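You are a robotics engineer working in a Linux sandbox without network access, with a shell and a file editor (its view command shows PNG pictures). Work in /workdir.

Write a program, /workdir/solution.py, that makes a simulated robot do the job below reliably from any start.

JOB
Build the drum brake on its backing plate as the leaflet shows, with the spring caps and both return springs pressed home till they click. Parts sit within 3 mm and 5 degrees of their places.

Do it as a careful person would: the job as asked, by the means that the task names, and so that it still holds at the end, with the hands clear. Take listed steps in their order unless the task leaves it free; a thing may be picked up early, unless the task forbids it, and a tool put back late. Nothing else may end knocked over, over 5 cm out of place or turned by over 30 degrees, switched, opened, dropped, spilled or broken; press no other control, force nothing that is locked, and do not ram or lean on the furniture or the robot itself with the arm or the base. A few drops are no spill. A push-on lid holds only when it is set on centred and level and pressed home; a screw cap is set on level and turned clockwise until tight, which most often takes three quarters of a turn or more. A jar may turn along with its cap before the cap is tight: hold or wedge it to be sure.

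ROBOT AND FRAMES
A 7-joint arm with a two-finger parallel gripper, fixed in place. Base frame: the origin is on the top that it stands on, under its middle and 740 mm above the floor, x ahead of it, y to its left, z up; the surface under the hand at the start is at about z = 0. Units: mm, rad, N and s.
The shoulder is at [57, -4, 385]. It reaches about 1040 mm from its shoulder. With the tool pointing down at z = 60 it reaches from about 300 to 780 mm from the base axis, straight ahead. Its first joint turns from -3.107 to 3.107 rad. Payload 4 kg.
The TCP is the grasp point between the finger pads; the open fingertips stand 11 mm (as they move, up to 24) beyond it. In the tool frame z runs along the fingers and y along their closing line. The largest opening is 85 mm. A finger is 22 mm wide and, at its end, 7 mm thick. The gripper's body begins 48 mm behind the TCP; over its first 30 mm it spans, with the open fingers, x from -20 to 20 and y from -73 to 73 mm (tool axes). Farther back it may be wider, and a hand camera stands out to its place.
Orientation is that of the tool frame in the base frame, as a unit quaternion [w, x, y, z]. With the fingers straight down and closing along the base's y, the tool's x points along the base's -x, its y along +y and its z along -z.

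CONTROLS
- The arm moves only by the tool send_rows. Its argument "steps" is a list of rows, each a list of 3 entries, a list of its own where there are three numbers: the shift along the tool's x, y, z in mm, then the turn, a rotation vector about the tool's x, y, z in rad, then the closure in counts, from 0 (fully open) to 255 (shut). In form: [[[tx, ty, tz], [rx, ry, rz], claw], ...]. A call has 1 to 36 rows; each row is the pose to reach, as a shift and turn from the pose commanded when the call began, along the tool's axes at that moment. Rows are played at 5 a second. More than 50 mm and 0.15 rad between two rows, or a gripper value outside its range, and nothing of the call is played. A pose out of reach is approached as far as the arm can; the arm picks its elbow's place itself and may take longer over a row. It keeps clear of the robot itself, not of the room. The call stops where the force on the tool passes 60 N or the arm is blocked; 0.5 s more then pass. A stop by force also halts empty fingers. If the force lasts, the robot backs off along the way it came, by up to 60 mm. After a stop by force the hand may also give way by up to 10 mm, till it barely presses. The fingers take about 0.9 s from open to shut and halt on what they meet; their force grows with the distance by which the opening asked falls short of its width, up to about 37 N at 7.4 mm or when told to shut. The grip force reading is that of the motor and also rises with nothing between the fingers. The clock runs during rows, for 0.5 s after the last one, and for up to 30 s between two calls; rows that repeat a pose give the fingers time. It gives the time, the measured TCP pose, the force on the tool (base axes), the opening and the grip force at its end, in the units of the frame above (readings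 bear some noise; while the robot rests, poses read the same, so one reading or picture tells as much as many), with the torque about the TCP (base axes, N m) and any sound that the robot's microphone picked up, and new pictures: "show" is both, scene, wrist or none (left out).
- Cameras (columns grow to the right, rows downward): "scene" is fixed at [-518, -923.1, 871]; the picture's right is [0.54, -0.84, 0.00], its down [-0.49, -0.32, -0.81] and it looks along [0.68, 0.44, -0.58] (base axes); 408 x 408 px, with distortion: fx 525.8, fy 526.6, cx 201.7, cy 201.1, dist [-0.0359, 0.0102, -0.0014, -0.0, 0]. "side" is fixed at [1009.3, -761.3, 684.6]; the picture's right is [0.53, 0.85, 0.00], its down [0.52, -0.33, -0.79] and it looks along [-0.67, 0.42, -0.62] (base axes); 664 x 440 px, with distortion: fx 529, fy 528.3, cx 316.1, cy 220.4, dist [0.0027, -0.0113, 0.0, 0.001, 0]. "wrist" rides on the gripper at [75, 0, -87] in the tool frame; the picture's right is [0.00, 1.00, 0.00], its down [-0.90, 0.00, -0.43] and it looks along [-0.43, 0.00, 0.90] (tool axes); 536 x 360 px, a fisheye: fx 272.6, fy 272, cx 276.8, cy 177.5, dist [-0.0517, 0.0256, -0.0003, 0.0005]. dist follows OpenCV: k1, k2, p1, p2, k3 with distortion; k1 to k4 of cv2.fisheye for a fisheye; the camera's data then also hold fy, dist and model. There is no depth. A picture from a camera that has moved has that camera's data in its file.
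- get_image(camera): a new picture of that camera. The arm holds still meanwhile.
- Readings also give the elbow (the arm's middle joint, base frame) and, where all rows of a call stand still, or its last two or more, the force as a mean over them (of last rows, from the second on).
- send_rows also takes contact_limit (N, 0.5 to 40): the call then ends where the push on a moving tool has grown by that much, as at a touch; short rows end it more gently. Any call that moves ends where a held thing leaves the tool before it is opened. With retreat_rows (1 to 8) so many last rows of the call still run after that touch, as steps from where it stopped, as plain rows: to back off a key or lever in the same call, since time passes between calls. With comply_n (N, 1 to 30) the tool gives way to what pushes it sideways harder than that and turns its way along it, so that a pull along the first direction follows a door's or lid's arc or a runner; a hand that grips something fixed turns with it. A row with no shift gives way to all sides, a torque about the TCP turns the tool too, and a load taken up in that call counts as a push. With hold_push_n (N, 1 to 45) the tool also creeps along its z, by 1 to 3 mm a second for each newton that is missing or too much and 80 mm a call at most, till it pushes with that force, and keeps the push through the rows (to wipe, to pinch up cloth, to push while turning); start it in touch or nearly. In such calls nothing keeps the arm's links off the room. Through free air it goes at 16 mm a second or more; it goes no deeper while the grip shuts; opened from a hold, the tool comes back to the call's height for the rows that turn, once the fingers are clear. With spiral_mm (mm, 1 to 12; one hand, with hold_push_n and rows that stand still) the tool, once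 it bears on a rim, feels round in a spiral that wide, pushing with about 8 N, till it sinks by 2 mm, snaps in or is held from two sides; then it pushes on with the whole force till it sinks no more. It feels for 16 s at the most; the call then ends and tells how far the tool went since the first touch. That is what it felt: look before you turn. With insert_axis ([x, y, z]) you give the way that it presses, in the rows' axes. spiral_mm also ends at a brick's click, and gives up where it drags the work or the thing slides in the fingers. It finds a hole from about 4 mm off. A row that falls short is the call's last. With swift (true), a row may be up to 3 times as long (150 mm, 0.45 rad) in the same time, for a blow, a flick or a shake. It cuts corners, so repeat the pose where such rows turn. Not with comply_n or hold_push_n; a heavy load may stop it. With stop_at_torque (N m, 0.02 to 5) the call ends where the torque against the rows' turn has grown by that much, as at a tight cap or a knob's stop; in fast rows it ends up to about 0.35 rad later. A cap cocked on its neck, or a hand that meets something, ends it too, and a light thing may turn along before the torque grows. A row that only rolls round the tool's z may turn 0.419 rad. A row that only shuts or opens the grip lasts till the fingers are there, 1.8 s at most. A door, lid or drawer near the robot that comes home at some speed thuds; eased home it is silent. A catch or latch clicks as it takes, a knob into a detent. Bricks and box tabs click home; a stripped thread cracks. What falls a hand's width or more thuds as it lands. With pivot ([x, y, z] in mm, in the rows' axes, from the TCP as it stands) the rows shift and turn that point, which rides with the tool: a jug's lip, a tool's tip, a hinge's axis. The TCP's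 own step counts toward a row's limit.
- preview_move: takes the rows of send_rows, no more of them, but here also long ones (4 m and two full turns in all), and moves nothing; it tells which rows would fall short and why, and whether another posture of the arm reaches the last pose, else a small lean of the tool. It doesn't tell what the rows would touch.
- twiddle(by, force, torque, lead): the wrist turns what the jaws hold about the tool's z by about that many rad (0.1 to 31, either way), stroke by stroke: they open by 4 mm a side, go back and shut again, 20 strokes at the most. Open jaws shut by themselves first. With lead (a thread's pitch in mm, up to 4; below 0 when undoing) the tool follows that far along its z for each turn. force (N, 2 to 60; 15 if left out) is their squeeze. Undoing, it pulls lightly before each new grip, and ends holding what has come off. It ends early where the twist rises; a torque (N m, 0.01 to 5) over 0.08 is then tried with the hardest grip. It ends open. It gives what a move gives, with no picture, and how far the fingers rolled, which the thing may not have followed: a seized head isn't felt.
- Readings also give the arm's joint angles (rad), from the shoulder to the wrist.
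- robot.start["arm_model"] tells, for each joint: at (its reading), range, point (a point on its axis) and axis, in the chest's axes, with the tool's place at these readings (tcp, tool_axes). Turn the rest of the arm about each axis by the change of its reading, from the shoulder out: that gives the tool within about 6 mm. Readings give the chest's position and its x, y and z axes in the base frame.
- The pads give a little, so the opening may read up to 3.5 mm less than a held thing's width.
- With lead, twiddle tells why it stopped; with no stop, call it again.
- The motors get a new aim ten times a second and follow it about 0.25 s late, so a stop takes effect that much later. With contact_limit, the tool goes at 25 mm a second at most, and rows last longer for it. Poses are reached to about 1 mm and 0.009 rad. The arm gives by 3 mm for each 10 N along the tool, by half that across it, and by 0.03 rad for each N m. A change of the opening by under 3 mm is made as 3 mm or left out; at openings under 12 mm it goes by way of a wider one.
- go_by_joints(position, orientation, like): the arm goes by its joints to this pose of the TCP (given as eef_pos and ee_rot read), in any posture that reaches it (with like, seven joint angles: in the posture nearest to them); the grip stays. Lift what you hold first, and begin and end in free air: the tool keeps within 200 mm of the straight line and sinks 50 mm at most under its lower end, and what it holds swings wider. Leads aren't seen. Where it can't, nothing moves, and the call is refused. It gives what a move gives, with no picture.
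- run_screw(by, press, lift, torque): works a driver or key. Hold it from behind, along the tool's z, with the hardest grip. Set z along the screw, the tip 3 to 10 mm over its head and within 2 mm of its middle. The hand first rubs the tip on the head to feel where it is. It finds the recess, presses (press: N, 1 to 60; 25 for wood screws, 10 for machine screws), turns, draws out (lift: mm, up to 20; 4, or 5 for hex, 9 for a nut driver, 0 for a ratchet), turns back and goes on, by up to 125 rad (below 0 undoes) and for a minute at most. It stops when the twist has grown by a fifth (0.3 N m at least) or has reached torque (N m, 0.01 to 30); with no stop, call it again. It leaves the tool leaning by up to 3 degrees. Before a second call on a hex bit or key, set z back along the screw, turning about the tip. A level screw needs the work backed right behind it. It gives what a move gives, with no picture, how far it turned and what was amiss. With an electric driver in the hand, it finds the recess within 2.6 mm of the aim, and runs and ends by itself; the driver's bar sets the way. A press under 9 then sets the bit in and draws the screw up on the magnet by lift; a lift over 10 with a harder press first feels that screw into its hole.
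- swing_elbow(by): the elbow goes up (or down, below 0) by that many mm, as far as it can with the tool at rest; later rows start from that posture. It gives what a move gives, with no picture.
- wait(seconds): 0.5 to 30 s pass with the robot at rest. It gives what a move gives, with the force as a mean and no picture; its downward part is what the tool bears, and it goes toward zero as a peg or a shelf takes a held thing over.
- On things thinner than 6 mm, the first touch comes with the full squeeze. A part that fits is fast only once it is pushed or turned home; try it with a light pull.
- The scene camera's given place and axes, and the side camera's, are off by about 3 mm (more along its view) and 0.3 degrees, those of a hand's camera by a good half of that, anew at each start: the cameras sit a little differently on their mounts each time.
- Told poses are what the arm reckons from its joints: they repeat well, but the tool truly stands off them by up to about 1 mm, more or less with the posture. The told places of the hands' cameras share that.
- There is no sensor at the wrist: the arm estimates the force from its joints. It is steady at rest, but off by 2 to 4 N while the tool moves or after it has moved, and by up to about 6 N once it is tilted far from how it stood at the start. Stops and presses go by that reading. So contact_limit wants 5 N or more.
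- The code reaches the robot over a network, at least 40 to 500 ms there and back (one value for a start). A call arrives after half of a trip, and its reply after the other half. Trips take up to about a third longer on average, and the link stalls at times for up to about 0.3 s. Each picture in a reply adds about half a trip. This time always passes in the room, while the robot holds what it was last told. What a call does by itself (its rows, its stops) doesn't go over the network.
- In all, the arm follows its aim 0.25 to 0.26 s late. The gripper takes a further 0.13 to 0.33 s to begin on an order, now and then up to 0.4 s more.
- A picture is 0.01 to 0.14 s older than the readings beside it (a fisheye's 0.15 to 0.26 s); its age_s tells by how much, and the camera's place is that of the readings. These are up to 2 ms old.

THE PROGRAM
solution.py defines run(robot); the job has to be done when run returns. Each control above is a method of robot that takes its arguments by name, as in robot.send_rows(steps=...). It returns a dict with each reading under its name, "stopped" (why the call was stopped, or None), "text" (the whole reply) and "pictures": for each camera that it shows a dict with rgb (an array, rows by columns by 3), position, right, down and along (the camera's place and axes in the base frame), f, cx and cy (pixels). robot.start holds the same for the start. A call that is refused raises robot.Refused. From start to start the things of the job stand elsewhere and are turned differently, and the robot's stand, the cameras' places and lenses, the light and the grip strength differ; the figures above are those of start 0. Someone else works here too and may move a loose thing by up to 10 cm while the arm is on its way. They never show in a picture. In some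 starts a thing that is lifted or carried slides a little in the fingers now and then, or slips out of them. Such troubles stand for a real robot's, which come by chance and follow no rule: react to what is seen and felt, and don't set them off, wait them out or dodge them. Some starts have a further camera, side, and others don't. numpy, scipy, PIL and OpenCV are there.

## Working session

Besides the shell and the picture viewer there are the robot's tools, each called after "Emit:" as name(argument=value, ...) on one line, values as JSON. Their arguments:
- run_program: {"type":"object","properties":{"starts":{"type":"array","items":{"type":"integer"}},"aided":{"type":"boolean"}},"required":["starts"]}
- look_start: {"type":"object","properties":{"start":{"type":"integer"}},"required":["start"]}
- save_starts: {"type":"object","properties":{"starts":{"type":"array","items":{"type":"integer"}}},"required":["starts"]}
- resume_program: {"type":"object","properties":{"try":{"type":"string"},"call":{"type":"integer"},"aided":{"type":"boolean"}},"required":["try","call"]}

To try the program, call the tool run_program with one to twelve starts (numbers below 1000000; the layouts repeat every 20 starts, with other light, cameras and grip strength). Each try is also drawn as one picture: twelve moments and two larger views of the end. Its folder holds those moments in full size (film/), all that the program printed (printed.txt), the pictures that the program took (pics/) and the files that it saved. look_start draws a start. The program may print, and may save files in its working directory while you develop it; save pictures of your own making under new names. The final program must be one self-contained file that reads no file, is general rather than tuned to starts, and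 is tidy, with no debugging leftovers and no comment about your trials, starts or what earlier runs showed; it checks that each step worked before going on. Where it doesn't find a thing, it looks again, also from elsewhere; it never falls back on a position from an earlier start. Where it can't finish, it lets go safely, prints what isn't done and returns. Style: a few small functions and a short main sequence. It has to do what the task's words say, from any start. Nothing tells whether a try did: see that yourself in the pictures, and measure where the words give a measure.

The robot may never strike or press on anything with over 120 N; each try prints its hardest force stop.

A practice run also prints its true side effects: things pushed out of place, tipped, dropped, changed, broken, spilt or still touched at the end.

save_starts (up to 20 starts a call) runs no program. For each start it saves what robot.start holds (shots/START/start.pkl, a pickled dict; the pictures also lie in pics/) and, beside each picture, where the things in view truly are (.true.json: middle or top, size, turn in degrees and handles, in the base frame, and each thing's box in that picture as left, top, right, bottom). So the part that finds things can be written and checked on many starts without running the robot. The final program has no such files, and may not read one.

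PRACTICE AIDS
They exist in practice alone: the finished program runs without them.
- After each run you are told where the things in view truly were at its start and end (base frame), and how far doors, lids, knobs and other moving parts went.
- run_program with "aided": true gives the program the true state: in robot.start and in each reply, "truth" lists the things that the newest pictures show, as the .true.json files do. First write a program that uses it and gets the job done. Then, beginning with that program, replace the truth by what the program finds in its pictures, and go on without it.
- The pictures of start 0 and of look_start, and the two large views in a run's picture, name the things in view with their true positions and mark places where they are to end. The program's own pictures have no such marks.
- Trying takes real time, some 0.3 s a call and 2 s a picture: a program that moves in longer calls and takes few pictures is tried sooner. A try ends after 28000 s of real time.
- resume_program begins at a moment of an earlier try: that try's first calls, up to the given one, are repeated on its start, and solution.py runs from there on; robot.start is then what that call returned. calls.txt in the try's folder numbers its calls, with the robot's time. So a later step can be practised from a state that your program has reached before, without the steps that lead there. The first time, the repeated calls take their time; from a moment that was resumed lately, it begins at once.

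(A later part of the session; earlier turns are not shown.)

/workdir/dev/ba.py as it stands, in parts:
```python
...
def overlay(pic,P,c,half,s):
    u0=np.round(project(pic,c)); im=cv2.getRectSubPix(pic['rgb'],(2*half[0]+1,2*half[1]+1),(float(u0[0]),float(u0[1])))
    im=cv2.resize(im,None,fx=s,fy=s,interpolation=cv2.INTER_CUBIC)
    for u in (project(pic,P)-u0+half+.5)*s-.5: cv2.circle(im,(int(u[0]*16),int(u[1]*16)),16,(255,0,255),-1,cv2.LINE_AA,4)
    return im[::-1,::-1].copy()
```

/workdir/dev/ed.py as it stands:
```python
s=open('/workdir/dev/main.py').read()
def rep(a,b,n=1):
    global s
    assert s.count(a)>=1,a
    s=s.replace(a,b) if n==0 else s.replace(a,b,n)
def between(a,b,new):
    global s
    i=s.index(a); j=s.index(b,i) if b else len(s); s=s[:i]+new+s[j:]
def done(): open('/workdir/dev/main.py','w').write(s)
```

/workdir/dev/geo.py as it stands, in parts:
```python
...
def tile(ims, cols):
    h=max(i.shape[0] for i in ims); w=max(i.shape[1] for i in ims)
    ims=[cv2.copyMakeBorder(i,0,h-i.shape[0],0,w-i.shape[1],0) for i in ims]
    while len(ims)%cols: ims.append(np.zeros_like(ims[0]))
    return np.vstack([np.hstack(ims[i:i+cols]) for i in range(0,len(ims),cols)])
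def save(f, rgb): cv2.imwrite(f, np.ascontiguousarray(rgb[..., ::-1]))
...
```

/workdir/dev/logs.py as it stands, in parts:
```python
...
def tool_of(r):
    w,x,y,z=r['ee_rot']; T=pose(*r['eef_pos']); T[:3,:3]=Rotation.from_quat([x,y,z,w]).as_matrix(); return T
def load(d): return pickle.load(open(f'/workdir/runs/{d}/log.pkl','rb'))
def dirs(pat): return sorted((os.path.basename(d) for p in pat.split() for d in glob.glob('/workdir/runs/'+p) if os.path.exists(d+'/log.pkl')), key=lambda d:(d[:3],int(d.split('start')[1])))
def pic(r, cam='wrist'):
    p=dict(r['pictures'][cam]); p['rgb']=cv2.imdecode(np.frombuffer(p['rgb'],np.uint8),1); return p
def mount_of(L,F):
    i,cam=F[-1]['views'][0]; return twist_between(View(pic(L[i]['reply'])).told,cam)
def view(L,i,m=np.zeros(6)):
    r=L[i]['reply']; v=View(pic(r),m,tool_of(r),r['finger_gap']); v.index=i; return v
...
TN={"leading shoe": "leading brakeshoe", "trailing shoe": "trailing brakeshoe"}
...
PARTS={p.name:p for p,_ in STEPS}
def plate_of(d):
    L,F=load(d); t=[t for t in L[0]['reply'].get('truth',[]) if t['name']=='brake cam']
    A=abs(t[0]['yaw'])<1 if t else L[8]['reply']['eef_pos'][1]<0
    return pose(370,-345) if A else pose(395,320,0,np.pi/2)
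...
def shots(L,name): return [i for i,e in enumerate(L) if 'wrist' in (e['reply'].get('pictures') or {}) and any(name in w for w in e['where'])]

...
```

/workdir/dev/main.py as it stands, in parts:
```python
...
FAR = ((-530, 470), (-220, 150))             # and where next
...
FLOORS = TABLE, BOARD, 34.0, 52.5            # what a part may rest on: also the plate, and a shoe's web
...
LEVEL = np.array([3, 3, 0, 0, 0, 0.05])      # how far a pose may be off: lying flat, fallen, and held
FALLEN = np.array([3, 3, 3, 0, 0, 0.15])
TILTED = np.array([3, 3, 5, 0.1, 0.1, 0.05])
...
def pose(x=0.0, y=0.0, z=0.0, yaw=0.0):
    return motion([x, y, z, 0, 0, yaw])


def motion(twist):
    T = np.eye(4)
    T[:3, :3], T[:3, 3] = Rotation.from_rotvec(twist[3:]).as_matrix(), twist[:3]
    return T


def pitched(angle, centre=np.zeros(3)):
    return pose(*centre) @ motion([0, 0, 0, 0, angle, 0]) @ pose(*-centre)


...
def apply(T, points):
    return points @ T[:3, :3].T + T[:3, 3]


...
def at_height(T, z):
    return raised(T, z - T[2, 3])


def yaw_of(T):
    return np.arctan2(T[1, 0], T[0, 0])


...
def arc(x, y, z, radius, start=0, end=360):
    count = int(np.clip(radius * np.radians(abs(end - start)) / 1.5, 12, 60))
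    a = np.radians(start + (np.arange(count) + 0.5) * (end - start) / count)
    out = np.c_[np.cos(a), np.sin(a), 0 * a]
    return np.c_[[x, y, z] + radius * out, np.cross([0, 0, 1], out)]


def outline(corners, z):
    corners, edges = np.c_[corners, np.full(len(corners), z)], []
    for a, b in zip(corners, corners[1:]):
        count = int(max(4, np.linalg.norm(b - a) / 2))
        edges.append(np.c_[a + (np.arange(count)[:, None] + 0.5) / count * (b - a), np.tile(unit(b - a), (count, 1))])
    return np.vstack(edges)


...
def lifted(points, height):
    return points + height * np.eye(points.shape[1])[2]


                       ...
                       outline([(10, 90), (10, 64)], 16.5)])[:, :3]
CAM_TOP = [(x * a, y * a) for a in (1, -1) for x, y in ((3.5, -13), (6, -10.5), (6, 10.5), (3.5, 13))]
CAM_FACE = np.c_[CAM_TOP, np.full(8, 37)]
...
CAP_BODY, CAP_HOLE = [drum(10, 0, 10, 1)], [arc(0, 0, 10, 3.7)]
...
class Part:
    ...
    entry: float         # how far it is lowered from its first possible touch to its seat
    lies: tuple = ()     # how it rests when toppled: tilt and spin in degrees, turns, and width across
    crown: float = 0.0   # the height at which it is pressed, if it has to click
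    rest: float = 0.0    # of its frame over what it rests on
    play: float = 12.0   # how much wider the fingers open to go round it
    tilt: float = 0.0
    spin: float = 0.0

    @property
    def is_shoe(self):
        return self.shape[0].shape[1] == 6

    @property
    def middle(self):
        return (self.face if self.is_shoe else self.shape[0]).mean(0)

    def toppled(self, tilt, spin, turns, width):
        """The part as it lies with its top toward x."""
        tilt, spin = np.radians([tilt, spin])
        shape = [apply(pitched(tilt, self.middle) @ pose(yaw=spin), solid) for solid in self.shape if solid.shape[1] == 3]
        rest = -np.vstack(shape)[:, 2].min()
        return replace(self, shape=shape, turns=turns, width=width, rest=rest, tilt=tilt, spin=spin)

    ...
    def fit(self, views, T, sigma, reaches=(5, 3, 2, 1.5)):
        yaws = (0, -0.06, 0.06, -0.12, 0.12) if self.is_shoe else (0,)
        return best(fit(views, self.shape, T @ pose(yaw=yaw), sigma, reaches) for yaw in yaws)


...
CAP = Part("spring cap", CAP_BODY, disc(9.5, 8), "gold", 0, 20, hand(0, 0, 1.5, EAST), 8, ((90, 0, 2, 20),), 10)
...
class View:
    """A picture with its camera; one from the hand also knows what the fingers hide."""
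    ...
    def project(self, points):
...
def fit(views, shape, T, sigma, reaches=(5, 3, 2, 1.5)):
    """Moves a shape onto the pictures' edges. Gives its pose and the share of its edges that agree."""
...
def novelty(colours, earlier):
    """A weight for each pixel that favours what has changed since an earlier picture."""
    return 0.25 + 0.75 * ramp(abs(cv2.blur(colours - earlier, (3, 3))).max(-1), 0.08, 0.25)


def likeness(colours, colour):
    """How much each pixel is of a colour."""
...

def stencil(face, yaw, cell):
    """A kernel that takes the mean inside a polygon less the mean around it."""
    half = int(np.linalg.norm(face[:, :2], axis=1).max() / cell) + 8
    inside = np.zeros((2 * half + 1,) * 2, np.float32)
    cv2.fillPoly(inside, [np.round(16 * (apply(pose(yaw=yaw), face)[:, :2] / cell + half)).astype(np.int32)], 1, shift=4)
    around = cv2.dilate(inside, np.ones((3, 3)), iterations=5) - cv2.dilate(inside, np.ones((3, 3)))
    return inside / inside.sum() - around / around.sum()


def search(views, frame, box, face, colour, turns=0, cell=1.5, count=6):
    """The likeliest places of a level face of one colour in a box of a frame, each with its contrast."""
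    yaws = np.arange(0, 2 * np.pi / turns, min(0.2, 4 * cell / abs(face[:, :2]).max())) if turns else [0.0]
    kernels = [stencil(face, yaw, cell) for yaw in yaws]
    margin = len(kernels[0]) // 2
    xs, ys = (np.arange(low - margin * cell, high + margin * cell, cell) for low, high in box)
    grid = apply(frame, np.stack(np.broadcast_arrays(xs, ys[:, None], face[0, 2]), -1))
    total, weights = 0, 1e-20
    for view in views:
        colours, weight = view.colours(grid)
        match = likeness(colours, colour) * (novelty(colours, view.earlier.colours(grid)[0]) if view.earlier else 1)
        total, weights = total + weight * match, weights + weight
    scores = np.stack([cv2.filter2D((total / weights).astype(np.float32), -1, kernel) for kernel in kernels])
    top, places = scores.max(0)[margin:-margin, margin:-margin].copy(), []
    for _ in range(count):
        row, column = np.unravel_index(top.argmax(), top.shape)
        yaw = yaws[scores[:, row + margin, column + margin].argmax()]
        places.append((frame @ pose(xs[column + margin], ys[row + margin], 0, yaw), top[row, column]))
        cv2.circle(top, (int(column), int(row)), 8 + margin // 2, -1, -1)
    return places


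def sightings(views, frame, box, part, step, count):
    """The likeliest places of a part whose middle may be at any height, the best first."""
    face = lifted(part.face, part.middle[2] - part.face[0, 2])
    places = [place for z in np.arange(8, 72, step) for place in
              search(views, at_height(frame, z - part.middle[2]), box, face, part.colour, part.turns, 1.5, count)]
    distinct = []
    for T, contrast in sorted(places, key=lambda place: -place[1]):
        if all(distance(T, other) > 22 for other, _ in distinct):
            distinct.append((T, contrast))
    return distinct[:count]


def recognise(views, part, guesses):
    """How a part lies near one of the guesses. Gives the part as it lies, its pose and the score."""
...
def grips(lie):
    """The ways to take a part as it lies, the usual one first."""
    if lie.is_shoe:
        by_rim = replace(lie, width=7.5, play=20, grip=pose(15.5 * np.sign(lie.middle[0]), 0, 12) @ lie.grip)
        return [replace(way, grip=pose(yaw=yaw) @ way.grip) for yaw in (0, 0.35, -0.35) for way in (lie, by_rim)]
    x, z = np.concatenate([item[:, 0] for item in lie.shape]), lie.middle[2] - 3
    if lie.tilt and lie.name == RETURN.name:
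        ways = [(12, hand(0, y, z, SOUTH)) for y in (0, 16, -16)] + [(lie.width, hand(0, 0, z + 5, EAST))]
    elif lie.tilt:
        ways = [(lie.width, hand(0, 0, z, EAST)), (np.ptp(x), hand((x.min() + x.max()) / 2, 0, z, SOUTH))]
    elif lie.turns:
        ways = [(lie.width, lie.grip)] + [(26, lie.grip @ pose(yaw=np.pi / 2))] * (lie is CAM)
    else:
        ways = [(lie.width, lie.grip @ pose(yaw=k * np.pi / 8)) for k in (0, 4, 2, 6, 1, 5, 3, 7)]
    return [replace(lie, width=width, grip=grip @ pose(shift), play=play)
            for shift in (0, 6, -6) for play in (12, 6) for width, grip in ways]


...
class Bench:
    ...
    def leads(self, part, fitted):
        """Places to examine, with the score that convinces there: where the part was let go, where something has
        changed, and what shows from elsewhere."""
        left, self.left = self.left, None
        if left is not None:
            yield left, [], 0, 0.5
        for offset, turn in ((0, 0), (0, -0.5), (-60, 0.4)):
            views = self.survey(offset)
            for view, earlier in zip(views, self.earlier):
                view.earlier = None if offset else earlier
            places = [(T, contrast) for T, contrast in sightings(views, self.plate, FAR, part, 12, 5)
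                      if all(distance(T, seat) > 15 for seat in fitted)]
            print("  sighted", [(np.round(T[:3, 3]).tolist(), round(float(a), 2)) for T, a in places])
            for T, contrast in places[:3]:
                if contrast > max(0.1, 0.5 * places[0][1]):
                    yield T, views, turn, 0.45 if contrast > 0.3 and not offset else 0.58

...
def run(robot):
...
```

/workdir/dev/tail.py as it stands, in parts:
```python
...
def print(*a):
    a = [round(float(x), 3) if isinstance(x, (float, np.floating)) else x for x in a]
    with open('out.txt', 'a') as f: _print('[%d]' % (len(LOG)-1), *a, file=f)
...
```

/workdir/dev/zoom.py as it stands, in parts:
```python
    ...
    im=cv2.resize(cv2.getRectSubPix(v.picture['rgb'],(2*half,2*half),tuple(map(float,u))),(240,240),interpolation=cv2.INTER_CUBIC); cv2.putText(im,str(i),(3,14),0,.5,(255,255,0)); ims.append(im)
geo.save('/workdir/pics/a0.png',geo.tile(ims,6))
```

```bash
cd /workdir/dev; python - <<'E'
from logs import *
ims=[]
for d,ks in (('017_start57',(48,60,62)),('017_start58',(87,91,93)),('017_start61',(127,135,137))):
    L,F=load(d)
    for k in ks:
        r=L[k]['reply']; im=pic(r)['rgb'].copy(); cv2.putText(im,f'{d[9:]}:{k}',(5,20),0,.6,(255,255,0),2); ims.append(im)
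    print([t for t in r['truth'] if 'shoe' in t['name']])
geo.save('/workdir/pics/a0.png',geo.tile(ims,3))
E
```

```text
[{'name': 'leading brakeshoe', 'centre': [295.0, -341.0, 83.0], 'size': [95.0, 183.0, 30.0], 'yaw': 12.0, 'tilt': 62, 'foot_top_z': [30.0, 135.0]}, {'name': 'trailing brakeshoe', 'centre': [561.0, -352.0, 27.0], 'size': [95.0, 183.0, 30.0], 'yaw': 0.0, 'tilt': 0, 'foot_top_z': [12.0, 42.0]}]
[{'name': 'leading brakeshoe', 'centre': [392.0, 267.0, 51.0], 'size': [95.0, 183.0, 30.0], 'yaw': 90.0, 'tilt': 0, 'foot_top_z': [36.0, 66.0]}, {'name': 'trailing brakeshoe', 'centre': [378.0, 465.0, 60.0], 'size': [95.0, 183.0, 30.0], 'yaw': 11.0, 'tilt': 90, 'foot_top_z': [-6.0, 126.0]}]
[{'name': 'leading brakeshoe', 'centre': [392.0, 268.0, 51.0], 'size': [95.0, 183.0, 30.0], 'yaw': 90.0, 'tilt': 0, 'foot_top_z': [36.0, 66.0]}, {'name': 'trailing brakeshoe', 'centre': [388.0, 404.0, 84.0], 'size': [95.0, 183.0, 30.0], 'yaw': 55.0, 'tilt': 76, 'foot_top_z': [16.0, 153.0]}]
```

View /workdir/pics/a0.png

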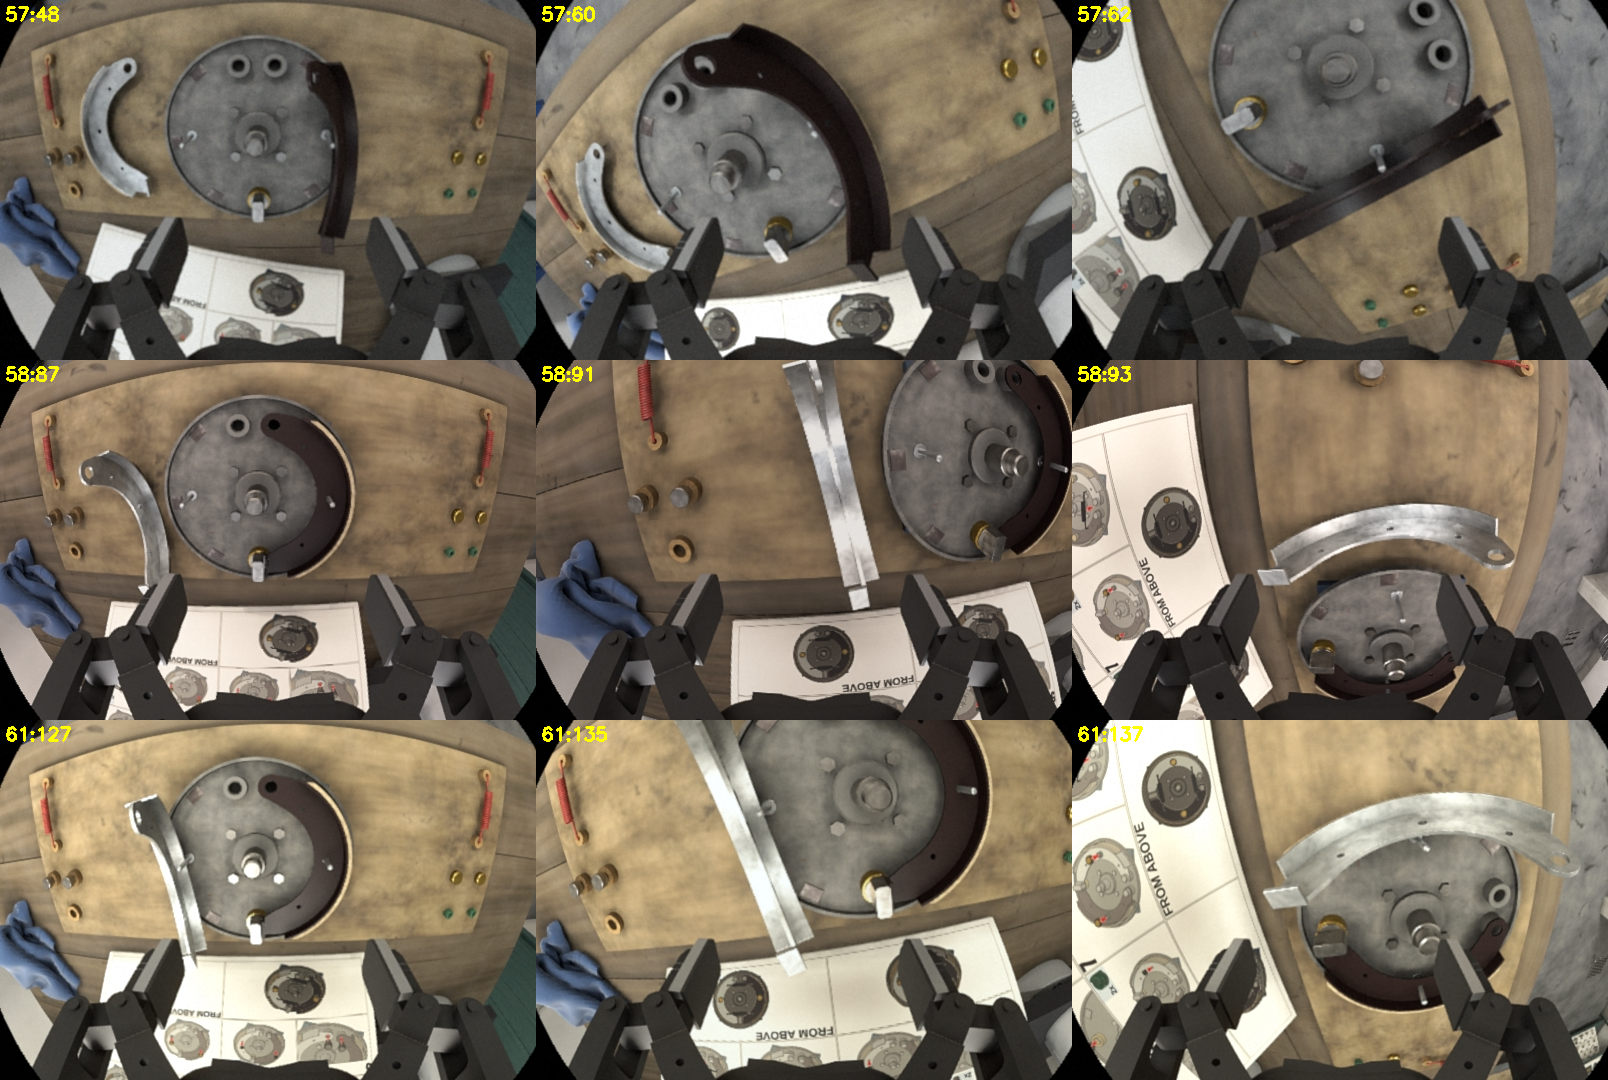

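```bash
cd /workdir/dev; cat > slips.py <<'E'
from logs import *
n=0
for d in dirs(sys.argv[1]):
    L,F=load(d); P=plate_of(d); n+=1; out=[]
    for i,e in enumerate(L):
        r=e['reply']
        if 'left the tool' in str(r.get('stopped')) and not any('set_fingers' in w or 'release' in w for w in e['where']) and 'left the tool' not in str(L[i-1]['reply'].get('stopped')):
            p=apply(np.linalg.inv(P),np.array(r['eef_pos']))
            k=max(k for k in range(i) if L[k]['call']=='send_rows' and L[k]['args']['steps'][0][2]==255 and L[k-1]['reply'].get('finger_gap',0)>L[k]['reply']['finger_gap']+3)
            out.append(f"{e['part']} {np.round(p).astype(int).tolist()} {e['where'][1].split(':')[0]} t={r['time']-L[k]['reply']['time']:.1f}")
    if out: print(d,out)
print(n)
E
python slips.py '007* 008* 009* 010* 014* 015* 016* 017*'
```

```text
009_start14 ['steady spring [-124, 48, 139] place t=4.6']
010_start18 ['return spring [155, -63, 140] place t=4.9']
010_start21 ['anchor pin [98, -38, 141] place t=4.6']
010_start24 ['return spring [103, 10, 140] place t=5.6']
010_start34 ['brake cam [305, 84, 141] rise t=2.6']
014_start31 ['brake cam [304, 85, 140] rise t=2.9']
014_start33 ['spring cap [-153, 19, 140] carry t=6.1', 'spring cap [-449, -25, 139] survey t=0.8', 'spring cap [-422, -17, 114] rise t=3.2', 'spring cap [-441, -23, 140] carry t=6.2', 'return spring [-197, -31, 139] carry t=5.3', 'return spring [-320, -77, 62] touch t=10.6']
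015_start36 ['leading shoe [-219, -10, 140] rise t=3.2']
015_start38 ['trailing shoe [158, -6, 141] carry t=4.2', 'spring cap [-166, 12, 140] carry t=5.8', 'spring cap [-227, 24, 140] carry t=4.1']
015_start39 ['brake cam [223, 83, 140] carry t=4.6', 'leading shoe [-219, -10, 138] rise t=3.0']
016_start51 ['anchor pin [280, 25, 75] pick t=1.6', 'anchor pin [96, -43, 140] carry t=7.2', 'spring cap [-279, 28, 58] pick t=1.7']
016_start52 ['brake cam [228, 83, 141] carry t=4.5']
016_start55 ['leading shoe [-104, -1, 140] carry t=5.5']
017_start60 ['leading shoe [-154, -4, 59] pick t=2.1']
62
```

```bash
cd /workdir/dev; sed -n '/\[183\]/,/\[226\]/p' ../runs/017_start59/out.txt | cut -c1-170; python - <<'E'
from logs import *
ims=[]
L,F=load('017_start59'); m=mount_of(L,F)
for k in (191,194,203,206,209,210,211,221,224):
    r=L[k]['reply']
    if not r.get('pictures'): print(k,'none'); continue
    v=view(L,k,m); t=min((t for t in r['truth'] if t['name']=='anchor pin'),key=lambda t:np.linalg.norm(np.array(t['centre'][:2])-[378,-395])); print(k,t['centre'],t['tilt'],t['yaw'])
    u=v.project(np.array([375.,-395,45])); im=cv2.resize(cv2.getRectSubPix(v.picture['rgb'],(150,150),tuple(map(float,u))),(330,330),interpolation=cv2.INTER_CUBIC); cv2.putText(im,str(k),(5,20),0,.6,(255,255,0),2); ims.append(im)
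geo.save('/workdir/pics/a0.png',geo.tile(ims,4))
E
```

```text
[183] DROP anchor pin 0.869
[183] anchor pin: it slipped out of the fingers; looking again
[189]   sighted [([372.0, -400.0, 34.0], 0.35), ([-79.0, -255.0, 45.0], 0.17), ([371.0, -261.0, 45.0], 0.15), ([351.0, -388.0, 10.0], 0.15), ([455.0, -321.0, 46.0], 0.13)
[195]   examined [ 372.26 -400.21   33.5 ] [ 372.76 -401.22   33.5 ] 0.332 77.0 [ 370.78 -390.47   32.51] 1.336 0.414
[201]   sighted [([372.0, -400.0, 34.0], 0.38), ([-77.0, -255.0, 45.0], 0.17), ([350.0, -390.0, 10.0], 0.13), ([373.0, -262.0, 45.0], 0.13)]
[207]   examined [ 372.26 -400.21   33.5 ] [ 371.27 -399.71   33.5 ] 0.37 77.0 [ 370.14 -389.15   34.3 ] 1.429 0.462
[207]   grip 0 19 12 [ 0.   0.  19.5] 0.0 0
[209]   seen [ 370.76 -389.89   34.3 ] 1.384 0.5 0.965
[210]   at [ 369.88 -391.04   34.3 ] 0.408 -0.273
[211]   gap 0.0
[212] anchor pin: the grip is not right; looking again
[219]   sighted [([375.0, -400.0, 34.0], 0.36), ([-71.0, -258.0, 45.0], 0.19), ([353.0, -393.0, 10.0], 0.16), ([373.0, -262.0, 45.0], 0.15)]
[225]   examined [ 375.26 -400.22   33.5 ] [ 377.26 -402.73   33.5 ] 0.34 77.0 [ 376.9  -404.77   30.2 ] 2.102 0.39
[231]   examined [ -71.35 -258.02   45.5 ] [ -70.88 -266.52  -14.5 ] 0.045 180.0 [ -63.09 -255.5    46.34] 0.244 0.064
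[237]   sighted [([378.0, -403.0, 34.0], 0.37), ([-73.0, -258.0, 45.0], 0.18), ([353.0, -393.0, 10.0], 0.16), ([371.0, -261.0, 45.0], 0.14)]
[243]   examined [ 378.26 -403.23   33.5 ] [ 375.77 -398.22   29.5 ] 0.329 77.0 [ 373.31 -390.08   34.26] 1.471 0.436
[249]   sighted [([485.0, -260.0, 10.0], 0.7), ([487.0, -300.0, 22.0], 0.68), ([-88.0, -295.0, 33.0], 0.68), ([-121.0, -277.0, 33.0], 0.61)]
[255]   examined [ 485.14 -259.52    9.5 ] [ 445.04 -299.41   45.5 ] 0.238 180.0 [ 438.71 -294.61   41.04] 2.166 0.34
[261]   examined [ 486.53 -300.02   21.5 ] [ 456.96 -327.94   45.5 ] 0.326 77.0 [ 460.33 -332.21   47.69] -1.291 0.4
[267]   examined [ -87.96 -295.47   33.5 ] [ -64.97 -302.54   45.5 ] 0.04 77.0 [ -61.85 -300.68   47.17] -1.894 0.165
[267] Stopped: the anchor pin was not found. Not fitted: anchor pin, steady spring, steady spring, spring cap, spring cap, return spring, return spring
[270] calls 271 real 1568.464 cpu 179.452
191 [374.0, -403.0, 42.0] 77 -106.0
194 [374.0, -403.0, 42.0] 77 -106.0
203 [374.0, -403.0, 42.0] 77 -106.0
206 [374.0, -403.0, 42.0] 77 -106.0
209 [374.0, -403.0, 42.0] 77 -106.0
210 [374.0, -403.0, 42.0] 77 -106.0
211 none
221 [378.0, -403.0, 42.0] 77 -103.0
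224 [378.0, -403.0, 42.0] 77 -103.0
```

View /workdir/pics/a0.png

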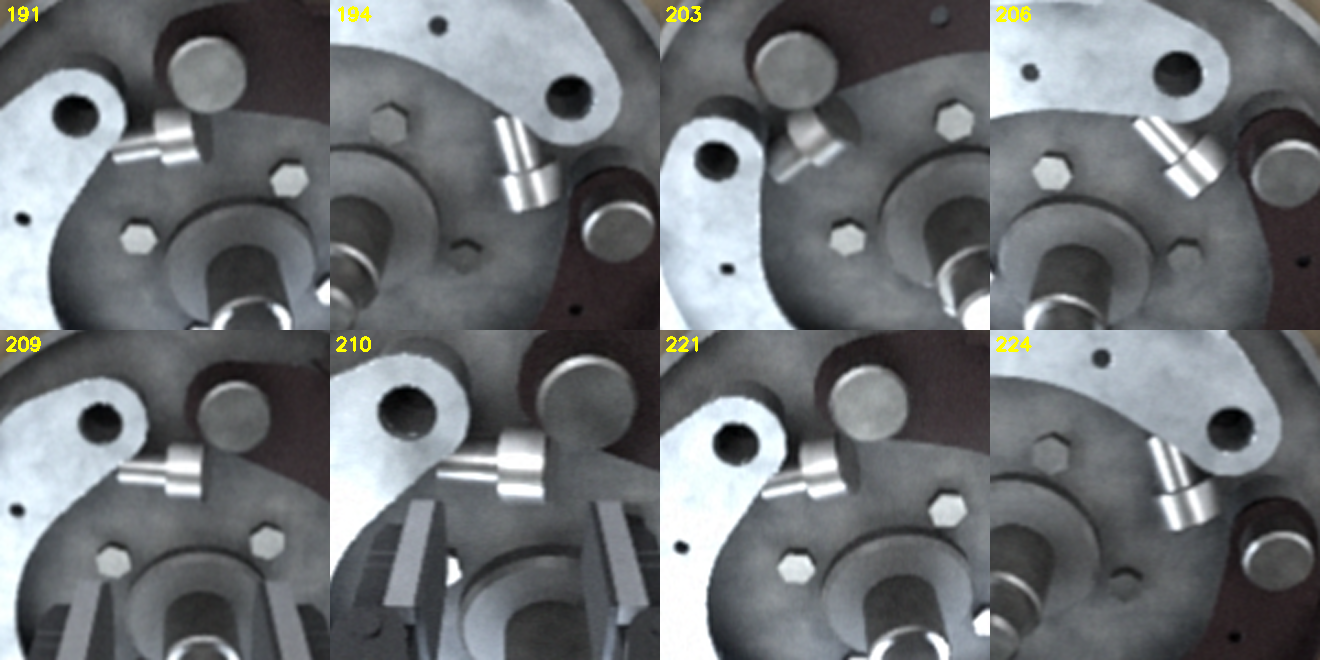

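```bash
cd /workdir/dev; cat > mkex.py <<'E'
from logs import *
cases=[]
for d in dirs(sys.argv[1]):
    L,F=load(d); P=plate_of(d)
    if not L[0]['reply'].get('truth'): continue
    m=mount_of(L,F); last=None
    for line in open(f'/workdir/runs/{d}/out.txt'):
        g=re.match(r'\[(\d+)\] +(\w+)',line)
        if not g: continue
        i=int(g[1])
        if g[2]=='found': first=i
        if g[2]=='sighted': last=i
        if g[2] in('seen','placed'): last=None
        if g[2]!='examined': continue
        guess=np.array(re.search(r'examined \[(.*?)\]',line)[1].split(),float)
        ks=[k for k in shots(L,'examine') if k<=i][-2:]; sv=lambda j:[k for k in shots(L,'survey') if k<=j][-3:]
        part=PARTS[L[ks[-1]]['part']]; ts=[t for k in ks for t in L[k]['reply']['truth'] if t['name']==TN.get(part.name,part.name)]
        if not ts: continue
        mid=apply(np.linalg.inv(P),np.array(L[ks[0]]['reply']['eef_pos']))
        t=min(ts,key=lambda t:np.linalg.norm(np.array(t['centre'][:2])-guess[:2]))
        pk=lambda k:(L[k]['reply']['pictures'],tool_of(L[k]['reply']),L[k]['reply']['finger_gap'])
        near=np.linalg.norm(np.array(t['centre'][:2])-guess[:2])<(130 if part.is_shoe else 30)
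        shifted=last and abs(apply(np.linalg.inv(P),np.array(L[sv(last)[0]]['reply']['eef_pos']))[1]+10)>20
        cases.append(dict(id=f'{d[:3]}/{d[9:]}:{i}',part=part.name,P=P,m=m,guess=guess,views=[pk(k) for k in ks],truth=t,near=near,shifted=bool(shifted),
             surveyed=[pk(k) for k in sv(last)] if last else [],earlier=[pk(k) for k in sv(first)],line=line.strip()))
pickle.dump(cases,open('ex.pkl','wb')); print(len(cases),sum(c['near'] for c in cases))
import collections; print(collections.Counter((c['part'],c['near']) for c in cases))
E
python mkex.py '013* 014* 017*'
```

```text
228 171
Counter({('brake cam', np.False_): 40, ('spring cap', np.True_): 40, ('return spring', np.True_): 39, ('steady spring', np.True_): 21, ('trailing shoe', np.True_): 19, ('brake cam', np.True_): 18, ('leading shoe', np.True_): 17, ('anchor pin', np.True_): 17, ('trailing shoe', np.False_): 6, ('steady spring', np.False_): 5, ('anchor pin', np.False_): 4, ('leading shoe', np.False_): 2})
```

```bash
cd /workdir/dev; python - <<'E'
from ed import *
between('def recognise(views, part, guesses):','# ---------------------------------------------------------------- the arm','''def recognise(views, surveyed, part, guess):
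    """How a part lies near a guess. Gives the part as it lies, its pose and the score."""
    (closer, contrast), = sightings(views + surveyed, guess, ((-40, 40),) * 2, part, 4, 1)
    guesses = guess, closer
    starts = [(part, pitched(angle, part.middle)) for angle in (-0.24, -0.12, 0, 0.12, 0.24) if part.is_shoe or not angle]
    for lie in (part.toppled(*way) for way in part.lies):
        starts += [(lie, pose(yaw=yaw) @ pose(x)) for yaw in np.arange(0, 6.28, 0.39) for x in (0, 6)]
    sigma = TILTED if part.is_shoe else FALLEN
    fits = [(lie, *lie.fit(views, T @ start, sigma, (8, 4))) for T in guesses for lie, start in starts]
    fits = sorted(fits, key=lambda result: (result[0] is not part, -result[2]))[:10]
    lie, T, score = max(((lie, *lie.fit(views, T, sigma)) for lie, T, _ in fits), key=lambda result: result[2])
    if lie is CAP and fit(views, CAP_HOLE, T, FALLEN / 6, (2, 1.5))[1] > 0.6:
        lie = CAP.toppled(180, 0, 0, CAP.width)
    for floor in FLOORS:
        if abs(T[2, 3] - lie.rest - floor) < 3 and T[2, 2] > 0.998:
            T, _ = lie.fit(views, pose(*T[:2, 3], lie.rest + floor, yaw_of(T)), LEVEL)
    return lie, T, score


''')
between('''        (closer, contrast), = sightings(views + surveyed, guess, ((-40, 40),) * 2, part, 4, 1)
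        lie, T, score = recognise''','''    def leads''','''        lie, T, score = recognise(views, surveyed, part, guess)
        print("  examined", guess[:3, 3], [0], np.degrees(lie.tilt), T[:3, 3], yaw_of(T), score)
        return lie, T, score

''')
done()
E
cat > t13.py <<'E'
from logs import *
import time, multiprocessing as mp
cv2.setNumThreads(1)
C=pickle.load(open('ex.pkl','rb'))
def mk(c,key): return [View(pic(dict(pictures=p)),c['m'],tool,gap) for p,tool,gap in c[key]]
def setup(c):
    part=PARTS[c['part']]; vs,sv,ea=mk(c,'views'),mk(c,'surveyed'),mk(c,'earlier')
    for a,b in zip(sv,ea): a.earlier=None if c['shifted'] else b
    guess=pose(*c['guess'],yaw_of(c['P']))
    if part.turns and sv:
        G=at_height(guess,guess[2,3]); guess=search(sv,G,((-2,2),)*2,lifted(part.face,part.middle[2]-part.face[0,2]),part.colour,part.turns,1.5,1)[0][0]
    return part,vs,sv,guess
CEN={'brake cam':18.5,'anchor pin':14,'steady spring':8,'spring cap':5,'return spring':12}
def centre(lie,T):
    if lie.is_shoe: c=np.array([np.sign(lie.grip[0,3])*52.6,2.5,15]) if not lie.tilt else None
    else: c=np.array([0,0,CEN[lie.name]])
    base=PARTS[lie.name]
    if lie.is_shoe: c=np.array([np.sign(base.grip[0,3])*52.6,2.5,15])
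    return apply(T@pitched(lie.tilt,base.middle)@pose(yaw=lie.spin),c)
def one(k):
    c=C[k]; part,vs,sv,guess=setup(c); t=time.time(); lie,T,s=recognise(vs,sv,part,guess); tr=c['truth']
    e=centre(lie,T)-tr['centre']; tilt=np.degrees(np.arccos((T@pitched(lie.tilt))[2,2]))
    ok=np.linalg.norm(e)<4 and abs(tilt-tr.get('tilt',0))<20
    return ok,s,f"{k:3} {c['id']:11} {c['part']:13} true tilt {tr.get('tilt',0):3} z {tr['centre'][2]:3.0f} | tilt {tilt:3.0f} err {np.round(e,1)} score {s:.2f} t {time.time()-t:.0f} {'' if ok else 'BAD'}"
if __name__=='__main__':
    ks=[int(a) for a in sys.argv[2:]] or [k for k,c in enumerate(C) if c['near'] and re.search(sys.argv[1],c['part'])]
    with mp.Pool(2) as p: R=p.map(one,ks,1)
    for ok,s,line in R:
        if not ok or s<.55 or len(ks)<12: print(line)
    print(sum(r[0] for r in R),'of',len(R))
E
export OMP_NUM_THREADS=1 OPENBLAS_NUM_THREADS=1; time timeout 570 python t13.py 'cam|pin|steady|cap'
```

```text
 57 013/27:448  steady spring true tilt 180 z  20 | tilt   0 err [-0.7 -0.2  0. ] score 0.92 t 3 BAD
 60 013/27:569  spring cap    true tilt 122 z  72 | tilt  90 err [-0.1  0.8 -3.2] score 0.67 t 3 BAD
 62 013/27:631  spring cap    true tilt  90 z  62 | tilt  90 err [ 1.7 -5.4  9.8] score 0.66 t 3 BAD
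 86 014/29:156  steady spring true tilt  90 z  41 | tilt  90 err [ 8.5 -7.9  4.6] score 0.34 t 4 BAD
 88 014/29:174  steady spring true tilt  90 z  41 | tilt  90 err [  9.1 -10.2   7.4] score 0.38 t 5 BAD
 91 014/29:198  steady spring true tilt   0 z  61 | tilt  90 err [-0.9 -0.2 -1.5] score 0.65 t 4 BAD
121 014/31:304  steady spring true tilt 180 z   8 | tilt   0 err [0.4 1.  0. ] score 0.87 t 3 BAD
155 014/33:387  spring cap    true tilt 180 z   5 | tilt   0 err [-0.5  0.1  4.6] score 0.72 t 3 BAD
189 017/59:195  anchor pin    true tilt  77 z  42 | tilt   0 err [-1.5  0.1  0.7] score 0.43 t 6 BAD
190 017/59:207  anchor pin    true tilt  77 z  42 | tilt  77 err [-5.   5.7 13.1] score 0.46 t 6 BAD
191 017/59:225  anchor pin    true tilt  77 z  42 | tilt  77 err [-5.5  4.4 11.4] score 0.43 t 6 BAD
193 017/59:243  anchor pin    true tilt  77 z  42 | tilt   0 err [-1.3 -2.2  1.9] score 0.39 t 6 BAD
219 017/63:252  steady spring true tilt   0 z   8 | tilt  90 err [-2.  -0.5 -1. ] score 0.86 t 3 BAD
221 017/63:313  steady spring true tilt 180 z  20 | tilt   0 err [-0.5 -0.7  0. ] score 0.78 t 2 BAD
82 of 96
real	4m50.544s
user	7m33.641s
sys	0m2.303s
```

```bash
cd /workdir/dev; python - <<'E'
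from ed import *
rep('''CAM_TOP = ''','''SHOE_CLOUD = np.vstack([arc(0, 0, z, radius, -62, 70)[::4] for radius, z in ((72, 15), (85, 15), (93, 4), (93, 26))]
                       + [arc(18, -76, 15, 10)[::3]])[:, :3]
STAND_SHOE = pose(-15, 0, 100) @ pitched(np.pi / 2)  # onto its lining, like a cradle
CRADLE = np.vstack([arc(0, 0, 0, 94, -65, 73), arc(0, 0, 30, 94, -65, 73), arc(0, 0, 15, 62, -48, 48),
                    arc(18, -76, 15, 13, 120, 270), outline([(39, -48.2), (13, -63.9)], 15)])
CRADLE = np.c_[apply(STAND_SHOE, CRADLE[:, :3]), CRADLE[:, 3:] @ STAND_SHOE[:3, :3].T]
CAM_TOP = ''')
rep('''def stencil(face, yaw, cell):''','''def evidence(views, grid, colour):
    """How much each point of a grid looks of a colour, over all views."""
    total, weights = 0, 1e-20
    for view in views:
        colours, weight = view.colours(grid)
        match = likeness(colours, colour) * (novelty(colours, view.earlier.colours(grid)[0]) if view.earlier else 1)
        total, weights = total + weight * match, weights + weight
    return (total / weights).astype(np.float32)


def stencil(face, yaw, cell):''')
between('''    total, weights = 0, 1e-20
    for view in views:
        colours, weight = view.colours(grid)
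        match = likeness(colours, colour) * (novelty(colours, view.earlier.colours(grid)[0]) if view.earlier else 1)
        total, weights = total + weight * match, weights + weight
    scores''','''    top, places =''','''    picture = evidence(views, grid, colour)
    scores = np.stack([cv2.filter2D(picture, -1, kernel) for kernel in kernels])
''')
rep('''def sightings(views, frame, box, part, step, count):
    """The likeliest places of a part whose middle may be at any height, the best first."""''','''def sightings(views, frame, box, part, heights, count=1):
    """The likeliest places of a part whose middle is at one of some heights, the best first."""''')
rep("for z in np.arange(8, 72, step) for place","for z in heights for place")
rep("sightings(views, self.plate, FAR, part, 12, 5)","sightings(views, self.plate, FAR, part, range(8, 72, 12), 5)")
between('def recognise(views, surveyed, part, guess):','''    if lie is CAP and''','''def overlay(views, shoe, T):
    """The pose near T that lays the most of a shoe onto pixels of its colour."""
    cloud, T = SHOE_CLOUD * [shoe.side, 1, 1] - shoe.middle, T @ pose(*shoe.middle)
    random, mean, spread = np.random.default_rng(0), np.zeros(6), np.diag([25, 30, 25, 0.15, 0.25, 0.25]) ** 2
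    for _ in range(16):
        x = random.multivariate_normal(mean, spread, 800)
        points = cloud @ Rotation.from_rotvec(-x[:, 3:]).as_matrix() + x[:, None, :3]
        elite = x[np.argsort(-evidence(views, apply(T, points), shoe.colour).mean(1))[:50]]
        mean, spread = elite.mean(0), 1.5 * np.cov(elite.T)
    return T @ motion(mean) @ pose(*-shoe.middle)


def shoe_starts(views, shoe, guesses, yaw):
    """Poses from which to fit a shoe that lies flat, leans on the work or stands on its lining."""
    starts = [(shoe, T @ pitched(angle, shoe.middle)) for T in guesses for angle in (-0.24, -0.12, 0, 0.12, 0.24)]
    level = pose(*apply(guesses[0], shoe.middle)[:2], 50, yaw) @ pose(*-shoe.middle)
    for tilt in (0.2, 1.35):
        T = overlay(views, shoe, level @ pitched(shoe.side * tilt, shoe.middle))
        cradle = replace(shoe, shape=[CRADLE], width=3, play=20, tilt=np.pi / 2)
        starts.append((shoe, T) if T[2, 2] > 0.7 else (cradle, T @ pitched(-shoe.side * np.pi / 2) @ pose(shoe.side * 15, 0, -100)))
    return starts


def small_starts(part, guesses):
    """Poses from which to fit a small part that stands or lies in any of its ways."""
    turns = [pose(yaw=yaw) @ pose(x) for yaw in np.arange(0, 6.28, 0.39) for x in (0, 6)]
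    lies = [part.toppled(*way) for way in part.lies]
    return [(part, T) for T in guesses] + [(lie, T @ turn) for lie in lies for T in guesses for turn in turns]


def recognise(views, surveyed, part, guess, yaw):
    """How a part lies near a guess. Gives the part as it lies, its pose and the score."""
    def sighted(heights):
        return sightings(views + surveyed, guess, ((-40, 40),) * 2, part, heights)[0][0]

    guesses = [guess, sighted(range(8, 72, 4))]
    if part.is_shoe:
        starts, sigma = shoe_starts(views + surveyed, part, guesses, yaw), TILTED
    else:
        below = [floor for floor in FLOORS if floor < apply(guesses[1], part.middle)[2]]
        starts, sigma = small_starts(part, guesses + [sighted([floor + 8]) for floor in below[-2:]]), FALLEN
    fits = [(lie, *lie.fit(views, T, sigma, (8, 4))) for lie, T in starts]
    fits = sorted(fits, key=lambda result: (bool(result[0].lies and result[0].tilt), -result[2]))[:12]
    lie, T, score = max(((lie, *lie.fit(views, T, sigma)) for lie, T, _ in fits), key=lambda result: result[2])
''')
rep("recognise(views, surveyed, part, guess)\n","recognise(views, surveyed, part, guess, yaw_of(self.plate))\n")
rep('''    @property
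    def middle(self):''','''    @property
    def side(self):
        return np.sign(self.face[:, 0].mean())

    @property
    def middle(self):''')
rep("pose(15.5 * np.sign(lie.middle[0]), 0, 12)","pose(15.5 * lie.side, 0, 12)")
done()
s=open('t13.py').read()
s=s.replace("recognise(vs,sv,part,guess)","recognise(vs,sv,part,guess,yaw_of(c['P']))")
s=s.replace("    return apply(T@pitched(lie.tilt,base.middle)","    if lie.is_shoe and lie.tilt: return apply(T,np.array([0,2.5,47.4]))\n    return apply(T@pitched(lie.tilt,base.middle)")
s=s.replace("(T@pitched(lie.tilt))[2,2]","(T@pitched(lie.tilt*(lie.side if lie.is_shoe else 1)))[2,2]")
s=s.replace("abs(tilt-tr.get('tilt',0))<20","abs(tilt-tr.get('tilt',0)%(180 if 'steady' in c['part'] else 360))<20")
open('t13.py','w').write(s)
E
export OMP_NUM_THREADS=1 OPENBLAS_NUM_THREADS=1; time timeout 570 python t13.py 'shoe'
```

```text
real	9m30.036s
user	0m0.911s
sys	0m0.776s
```

```bash
cd /workdir/dev; pkill -f t13.py; export OMP_NUM_THREADS=1 OPENBLAS_NUM_THREADS=1; cat > t14.py <<'E'
from t13 import *
import cProfile,pstats
ks=[k for k,c in enumerate(C) if c['near'] and 'shoe' in c['part']]; print([(k,C[k]['id'],C[k]['truth'].get('tilt')) for k in ks])
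cProfile.run('print(one(int(sys.argv[1])))','p.out'); pstats.Stats('p.out').sort_stats('cumtime').print_stats(14)
E
timeout 300 python t14.py 165 | cut -c1-1500
```

```text
[(48, '013/27:142', 10), (49, '013/27:181', 0), (72, '014/28:54', 13), (73, '014/28:67', 0), (117, '014/31:130', 0), (130, '014/32:68', 0), (145, '014/33:54', 0), (146, '014/33:93', 8), (166, '017/57:54', 62), (167, '017/57:58', 62), (168, '017/57:62', 62), (169, '017/57:72', 62), (170, '017/57:76', 62), (171, '017/57:80', 62), (174, '017/57:98', 62), (175, '017/58:54', 15), (176, '017/58:93', 90), (177, '017/58:97', 90), (178, '017/58:101', 90), (179, '017/58:111', 90), (180, '017/58:115', 90), (181, '017/58:119', 90), (185, '017/59:75', 11), (197, '017/60:54', 11), (198, '017/60:75', 0), (202, '017/61:133', 76), (203, '017/61:137', 76), (204, '017/61:141', 76), (205, '017/61:151', 76), (206, '017/61:155', 76), (207, '017/61:159', 76), (211, '017/62:54', 26), (212, '017/62:94', 14), (213, '017/63:75', 13), (225, '017/64:54', 0), (226, '017/64:93', 35)]
(np.True_, np.float64(0.8942731277533039), '165 014/33:634  return spring true tilt   0 z  25 | tilt   0 err [-0.8  0.4  0. ] score 0.89 t 57 ')
Fri Dec 25 17:14:48 2026    p.out

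         10058000 function calls (10054601 primitive calls) in 57.386 seconds

   Ordered by: cumulative time
   List reduced from 299 to 14 due to restriction <14>

   ncalls  tottime  percall  cumtime  percall filename:lineno(function)
        1    0.000    0.000   57.386   57.386 {built-in method builtins.exec}
        1    0.004    0.004   57.386   57.386 <string>:1(<module>)
        1    0.001    0.001   57.382   57.382 /workdir/dev/t13.py:21(one)
        1    0.007    0.007   56.802   56.802 /workdir/dev/main.py:479(recognise)
      833    0.005    0.000   54.334    0.065 /workdir/dev/main.py:221(fit)
      833    0.002    0.000   54.328    0.065 /workdir/dev/main.py:362(best)
 4221/825    0.050    0.000   54.327    0.066 {built-in method builtins.max}
     1666    0.016    0.000   54.319    0.033 /workdir/dev/main.py:223(<genexpr>)
      833    0.155    0.000   54.260    0.065 /workdir/dev/main.py:352(fit)
     3384    2.759    0.001   39.085    0.012 /workdir/dev/main.py:316(edges)
     3384    4.070    0.001   20.687    0.006 /workdir/dev/main.py:299(contour)
     1692    0.965    0.001   14.409    0.009 /workdir/dev/main.py:337(solve)
   117022    9.171    0.000   12.136    0.000 /workdir/dev/main.py:265(project)
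    35532    0.387    0.000   11.632    0.000 /workdir/dev/main.py:357(<lambda>)
```

```bash
cd /workdir/dev; export OMP_NUM_THREADS=1 OPENBLAS_NUM_THREADS=1; timeout 300 python t14.py 177 | tail -22 | cut -c1-150; timeout 280 python t13.py x 167 168 176 178 203 204 211 226
```

```text
         717302 function calls (716565 primitive calls) in 51.604 seconds

   Ordered by: cumulative time
   List reduced from 295 to 14 due to restriction <14>

   ncalls  tottime  percall  cumtime  percall filename:lineno(function)
        1    0.000    0.000   51.604   51.604 {built-in method builtins.exec}
        1    0.003    0.003   51.604   51.604 <string>:1(<module>)
        1    0.000    0.000   51.600   51.600 /workdir/dev/t13.py:21(one)
        1    0.000    0.000   50.454   50.454 /workdir/dev/main.py:479(recognise)
       49    0.174    0.004   23.789    0.485 /workdir/dev/main.py:400(evidence)
      390    6.041    0.015   21.537    0.055 /workdir/dev/main.py:275(colours)
       17    0.045    0.003   21.346    1.256 /workdir/dev/main.py:419(search)
        1    0.000    0.000   20.650   20.650 /workdir/dev/main.py:481(sighted)
        1    0.078    0.078   20.650   20.650 /workdir/dev/main.py:437(sightings)
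        1    0.000    0.000   18.510   18.510 /workdir/dev/main.py:461(shoe_starts)
        2    0.094    0.047   18.504    9.252 /workdir/dev/main.py:449(overlay)
     1666   13.949    0.008   13.949    0.008 {filter2D}
   748/16    0.009    0.000   11.293    0.706 {built-in method builtins.max}
       24    0.000    0.000   11.293    0.471 /workdir/dev/main.py:221(fit)


167 017/57:58   leading shoe  true tilt  62 z  83 | tilt  61 err [ 0.6 -0.2  0.3] score 0.59 t 39 
168 017/57:62   leading shoe  true tilt  62 z  83 | tilt  64 err [0.  1.1 1.8] score 0.45 t 37 
176 017/58:93   trailing shoe true tilt  90 z  60 | tilt  90 err [-6.4 -1.2 -0.6] score 0.69 t 42 BAD
178 017/58:101  trailing shoe true tilt  90 z  60 | tilt 107 err [  8.9 -74.3 -37.8] score 0.28 t 43 BAD
203 017/61:137  trailing shoe true tilt  76 z  84 | tilt 115 err [-165.4  -16.2   59.8] score 0.31 t 65 BAD
204 017/61:141  trailing shoe true tilt  76 z  84 | tilt  18 err [ 20.9  -9.7 -16.1] score 0.31 t 58 BAD
211 017/62:54   leading shoe  true tilt  26 z  46 | tilt  27 err [ 0.4  0.4 -2.6] score 0.74 t 57 
226 017/64:93   trailing shoe true tilt  35 z  75 | tilt  34 err [ 0.   0.5 -0.2] score 0.84 t 57 
4 of 8
```

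```bash
cd /workdir/dev; ps aux --sort=-%cpu | head -4 | cut -c1-150; export OMP_NUM_THREADS=1 OPENBLAS_NUM_THREADS=1; cat > t15.py <<'E'
from t13 import *
def two(k):
    c=C[k]; part,vs,sv,guess=setup(c); out=f"{k} {c['id']} tilt {c['truth']['tilt']} guessmid {np.round(apply(guess,part.middle)[:2]-c['truth']['centre'][:2])}"
    level=pose(*apply(guess,part.middle)[:2],50,yaw_of(c['P']))@pose(*-part.middle)
    for views in (sv,):
        T=overlay(views,part,level@pitched(part.side*1.35,part.middle)); cloud=SHOE_CLOUD*[part.side,1,1]
        out+=f" | {np.round(centre(part,T)-c['truth']['centre'])} tilt {np.degrees(np.arccos(T[2,2])):.0f} ev {evidence(views,apply(T,cloud)[None],part.colour).mean():.2f}"
    return out
with mp.Pool(2) as p: print(*p.map(two,[166,167,168,176,177,178,179,180,202,203,204,205,206,207]),sep='\n')
E
time python t15.py
```

```text
USER       PID %CPU %MEM    VSZ   RSS TTY      STAT START   TIME COMMAND
agent     6273 16.6  0.1   7112  4240 ?        R    17:19   0:00 ps aux --sort=-%cpu
root      5716  0.7  0.0      0     0 ?        I    16:05   0:32 [kdamond.0]
166 017/57:54 tilt 62 guessmid [-45.  73.] | [  6. -13.  28.] tilt 79 ev 0.92
167 017/57:58 tilt 62 guessmid [19. 46.] | [ 2. 10.  6.] tilt 68 ev 0.92
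168 017/57:62 tilt 62 guessmid [10. 16.] | [  5. -11.  25.] tilt 79 ev 0.90
176 017/58:93 tilt 90 guessmid [-30.  21.] | [-0.  1.  1.] tilt 87 ev 0.93
177 017/58:97 tilt 90 guessmid [ 0. -2.] | [-0.  1.  1.] tilt 87 ev 0.93
178 017/58:101 tilt 90 guessmid [  1. -17.] | [ -12.  -60. -105.] tilt 61 ev 0.36
179 017/58:111 tilt 90 guessmid [-30.  21.] | [-0.  1.  2.] tilt 87 ev 0.94
180 017/58:115 tilt 90 guessmid [ 2. -2.] | [-0.  2.  1.] tilt 87 ev 0.94
202 017/61:133 tilt 76 guessmid [-43.  -8.] | [  4. -36. -22.] tilt 73 ev 0.65
203 017/61:137 tilt 76 guessmid [-49. -30.] | [  5. -37. -24.] tilt 74 ev 0.62
204 017/61:141 tilt 76 guessmid [  7. -12.] | [  6. -38. -21.] tilt 72 ev 0.58
205 017/61:151 tilt 76 guessmid [-45.  -6.] | [ -9. -34. -46.] tilt 72 ev 0.59
206 017/61:155 tilt 76 guessmid [-30. -28.] | [ -8. -32. -47.] tilt 72 ev 0.55
207 017/61:159 tilt 76 guessmid [  4. -13.] | [ -2. -37. -35.] tilt 72 ev 0.54
real	0m58.735s
user	1m13.168s
sys	0m1.539s
```

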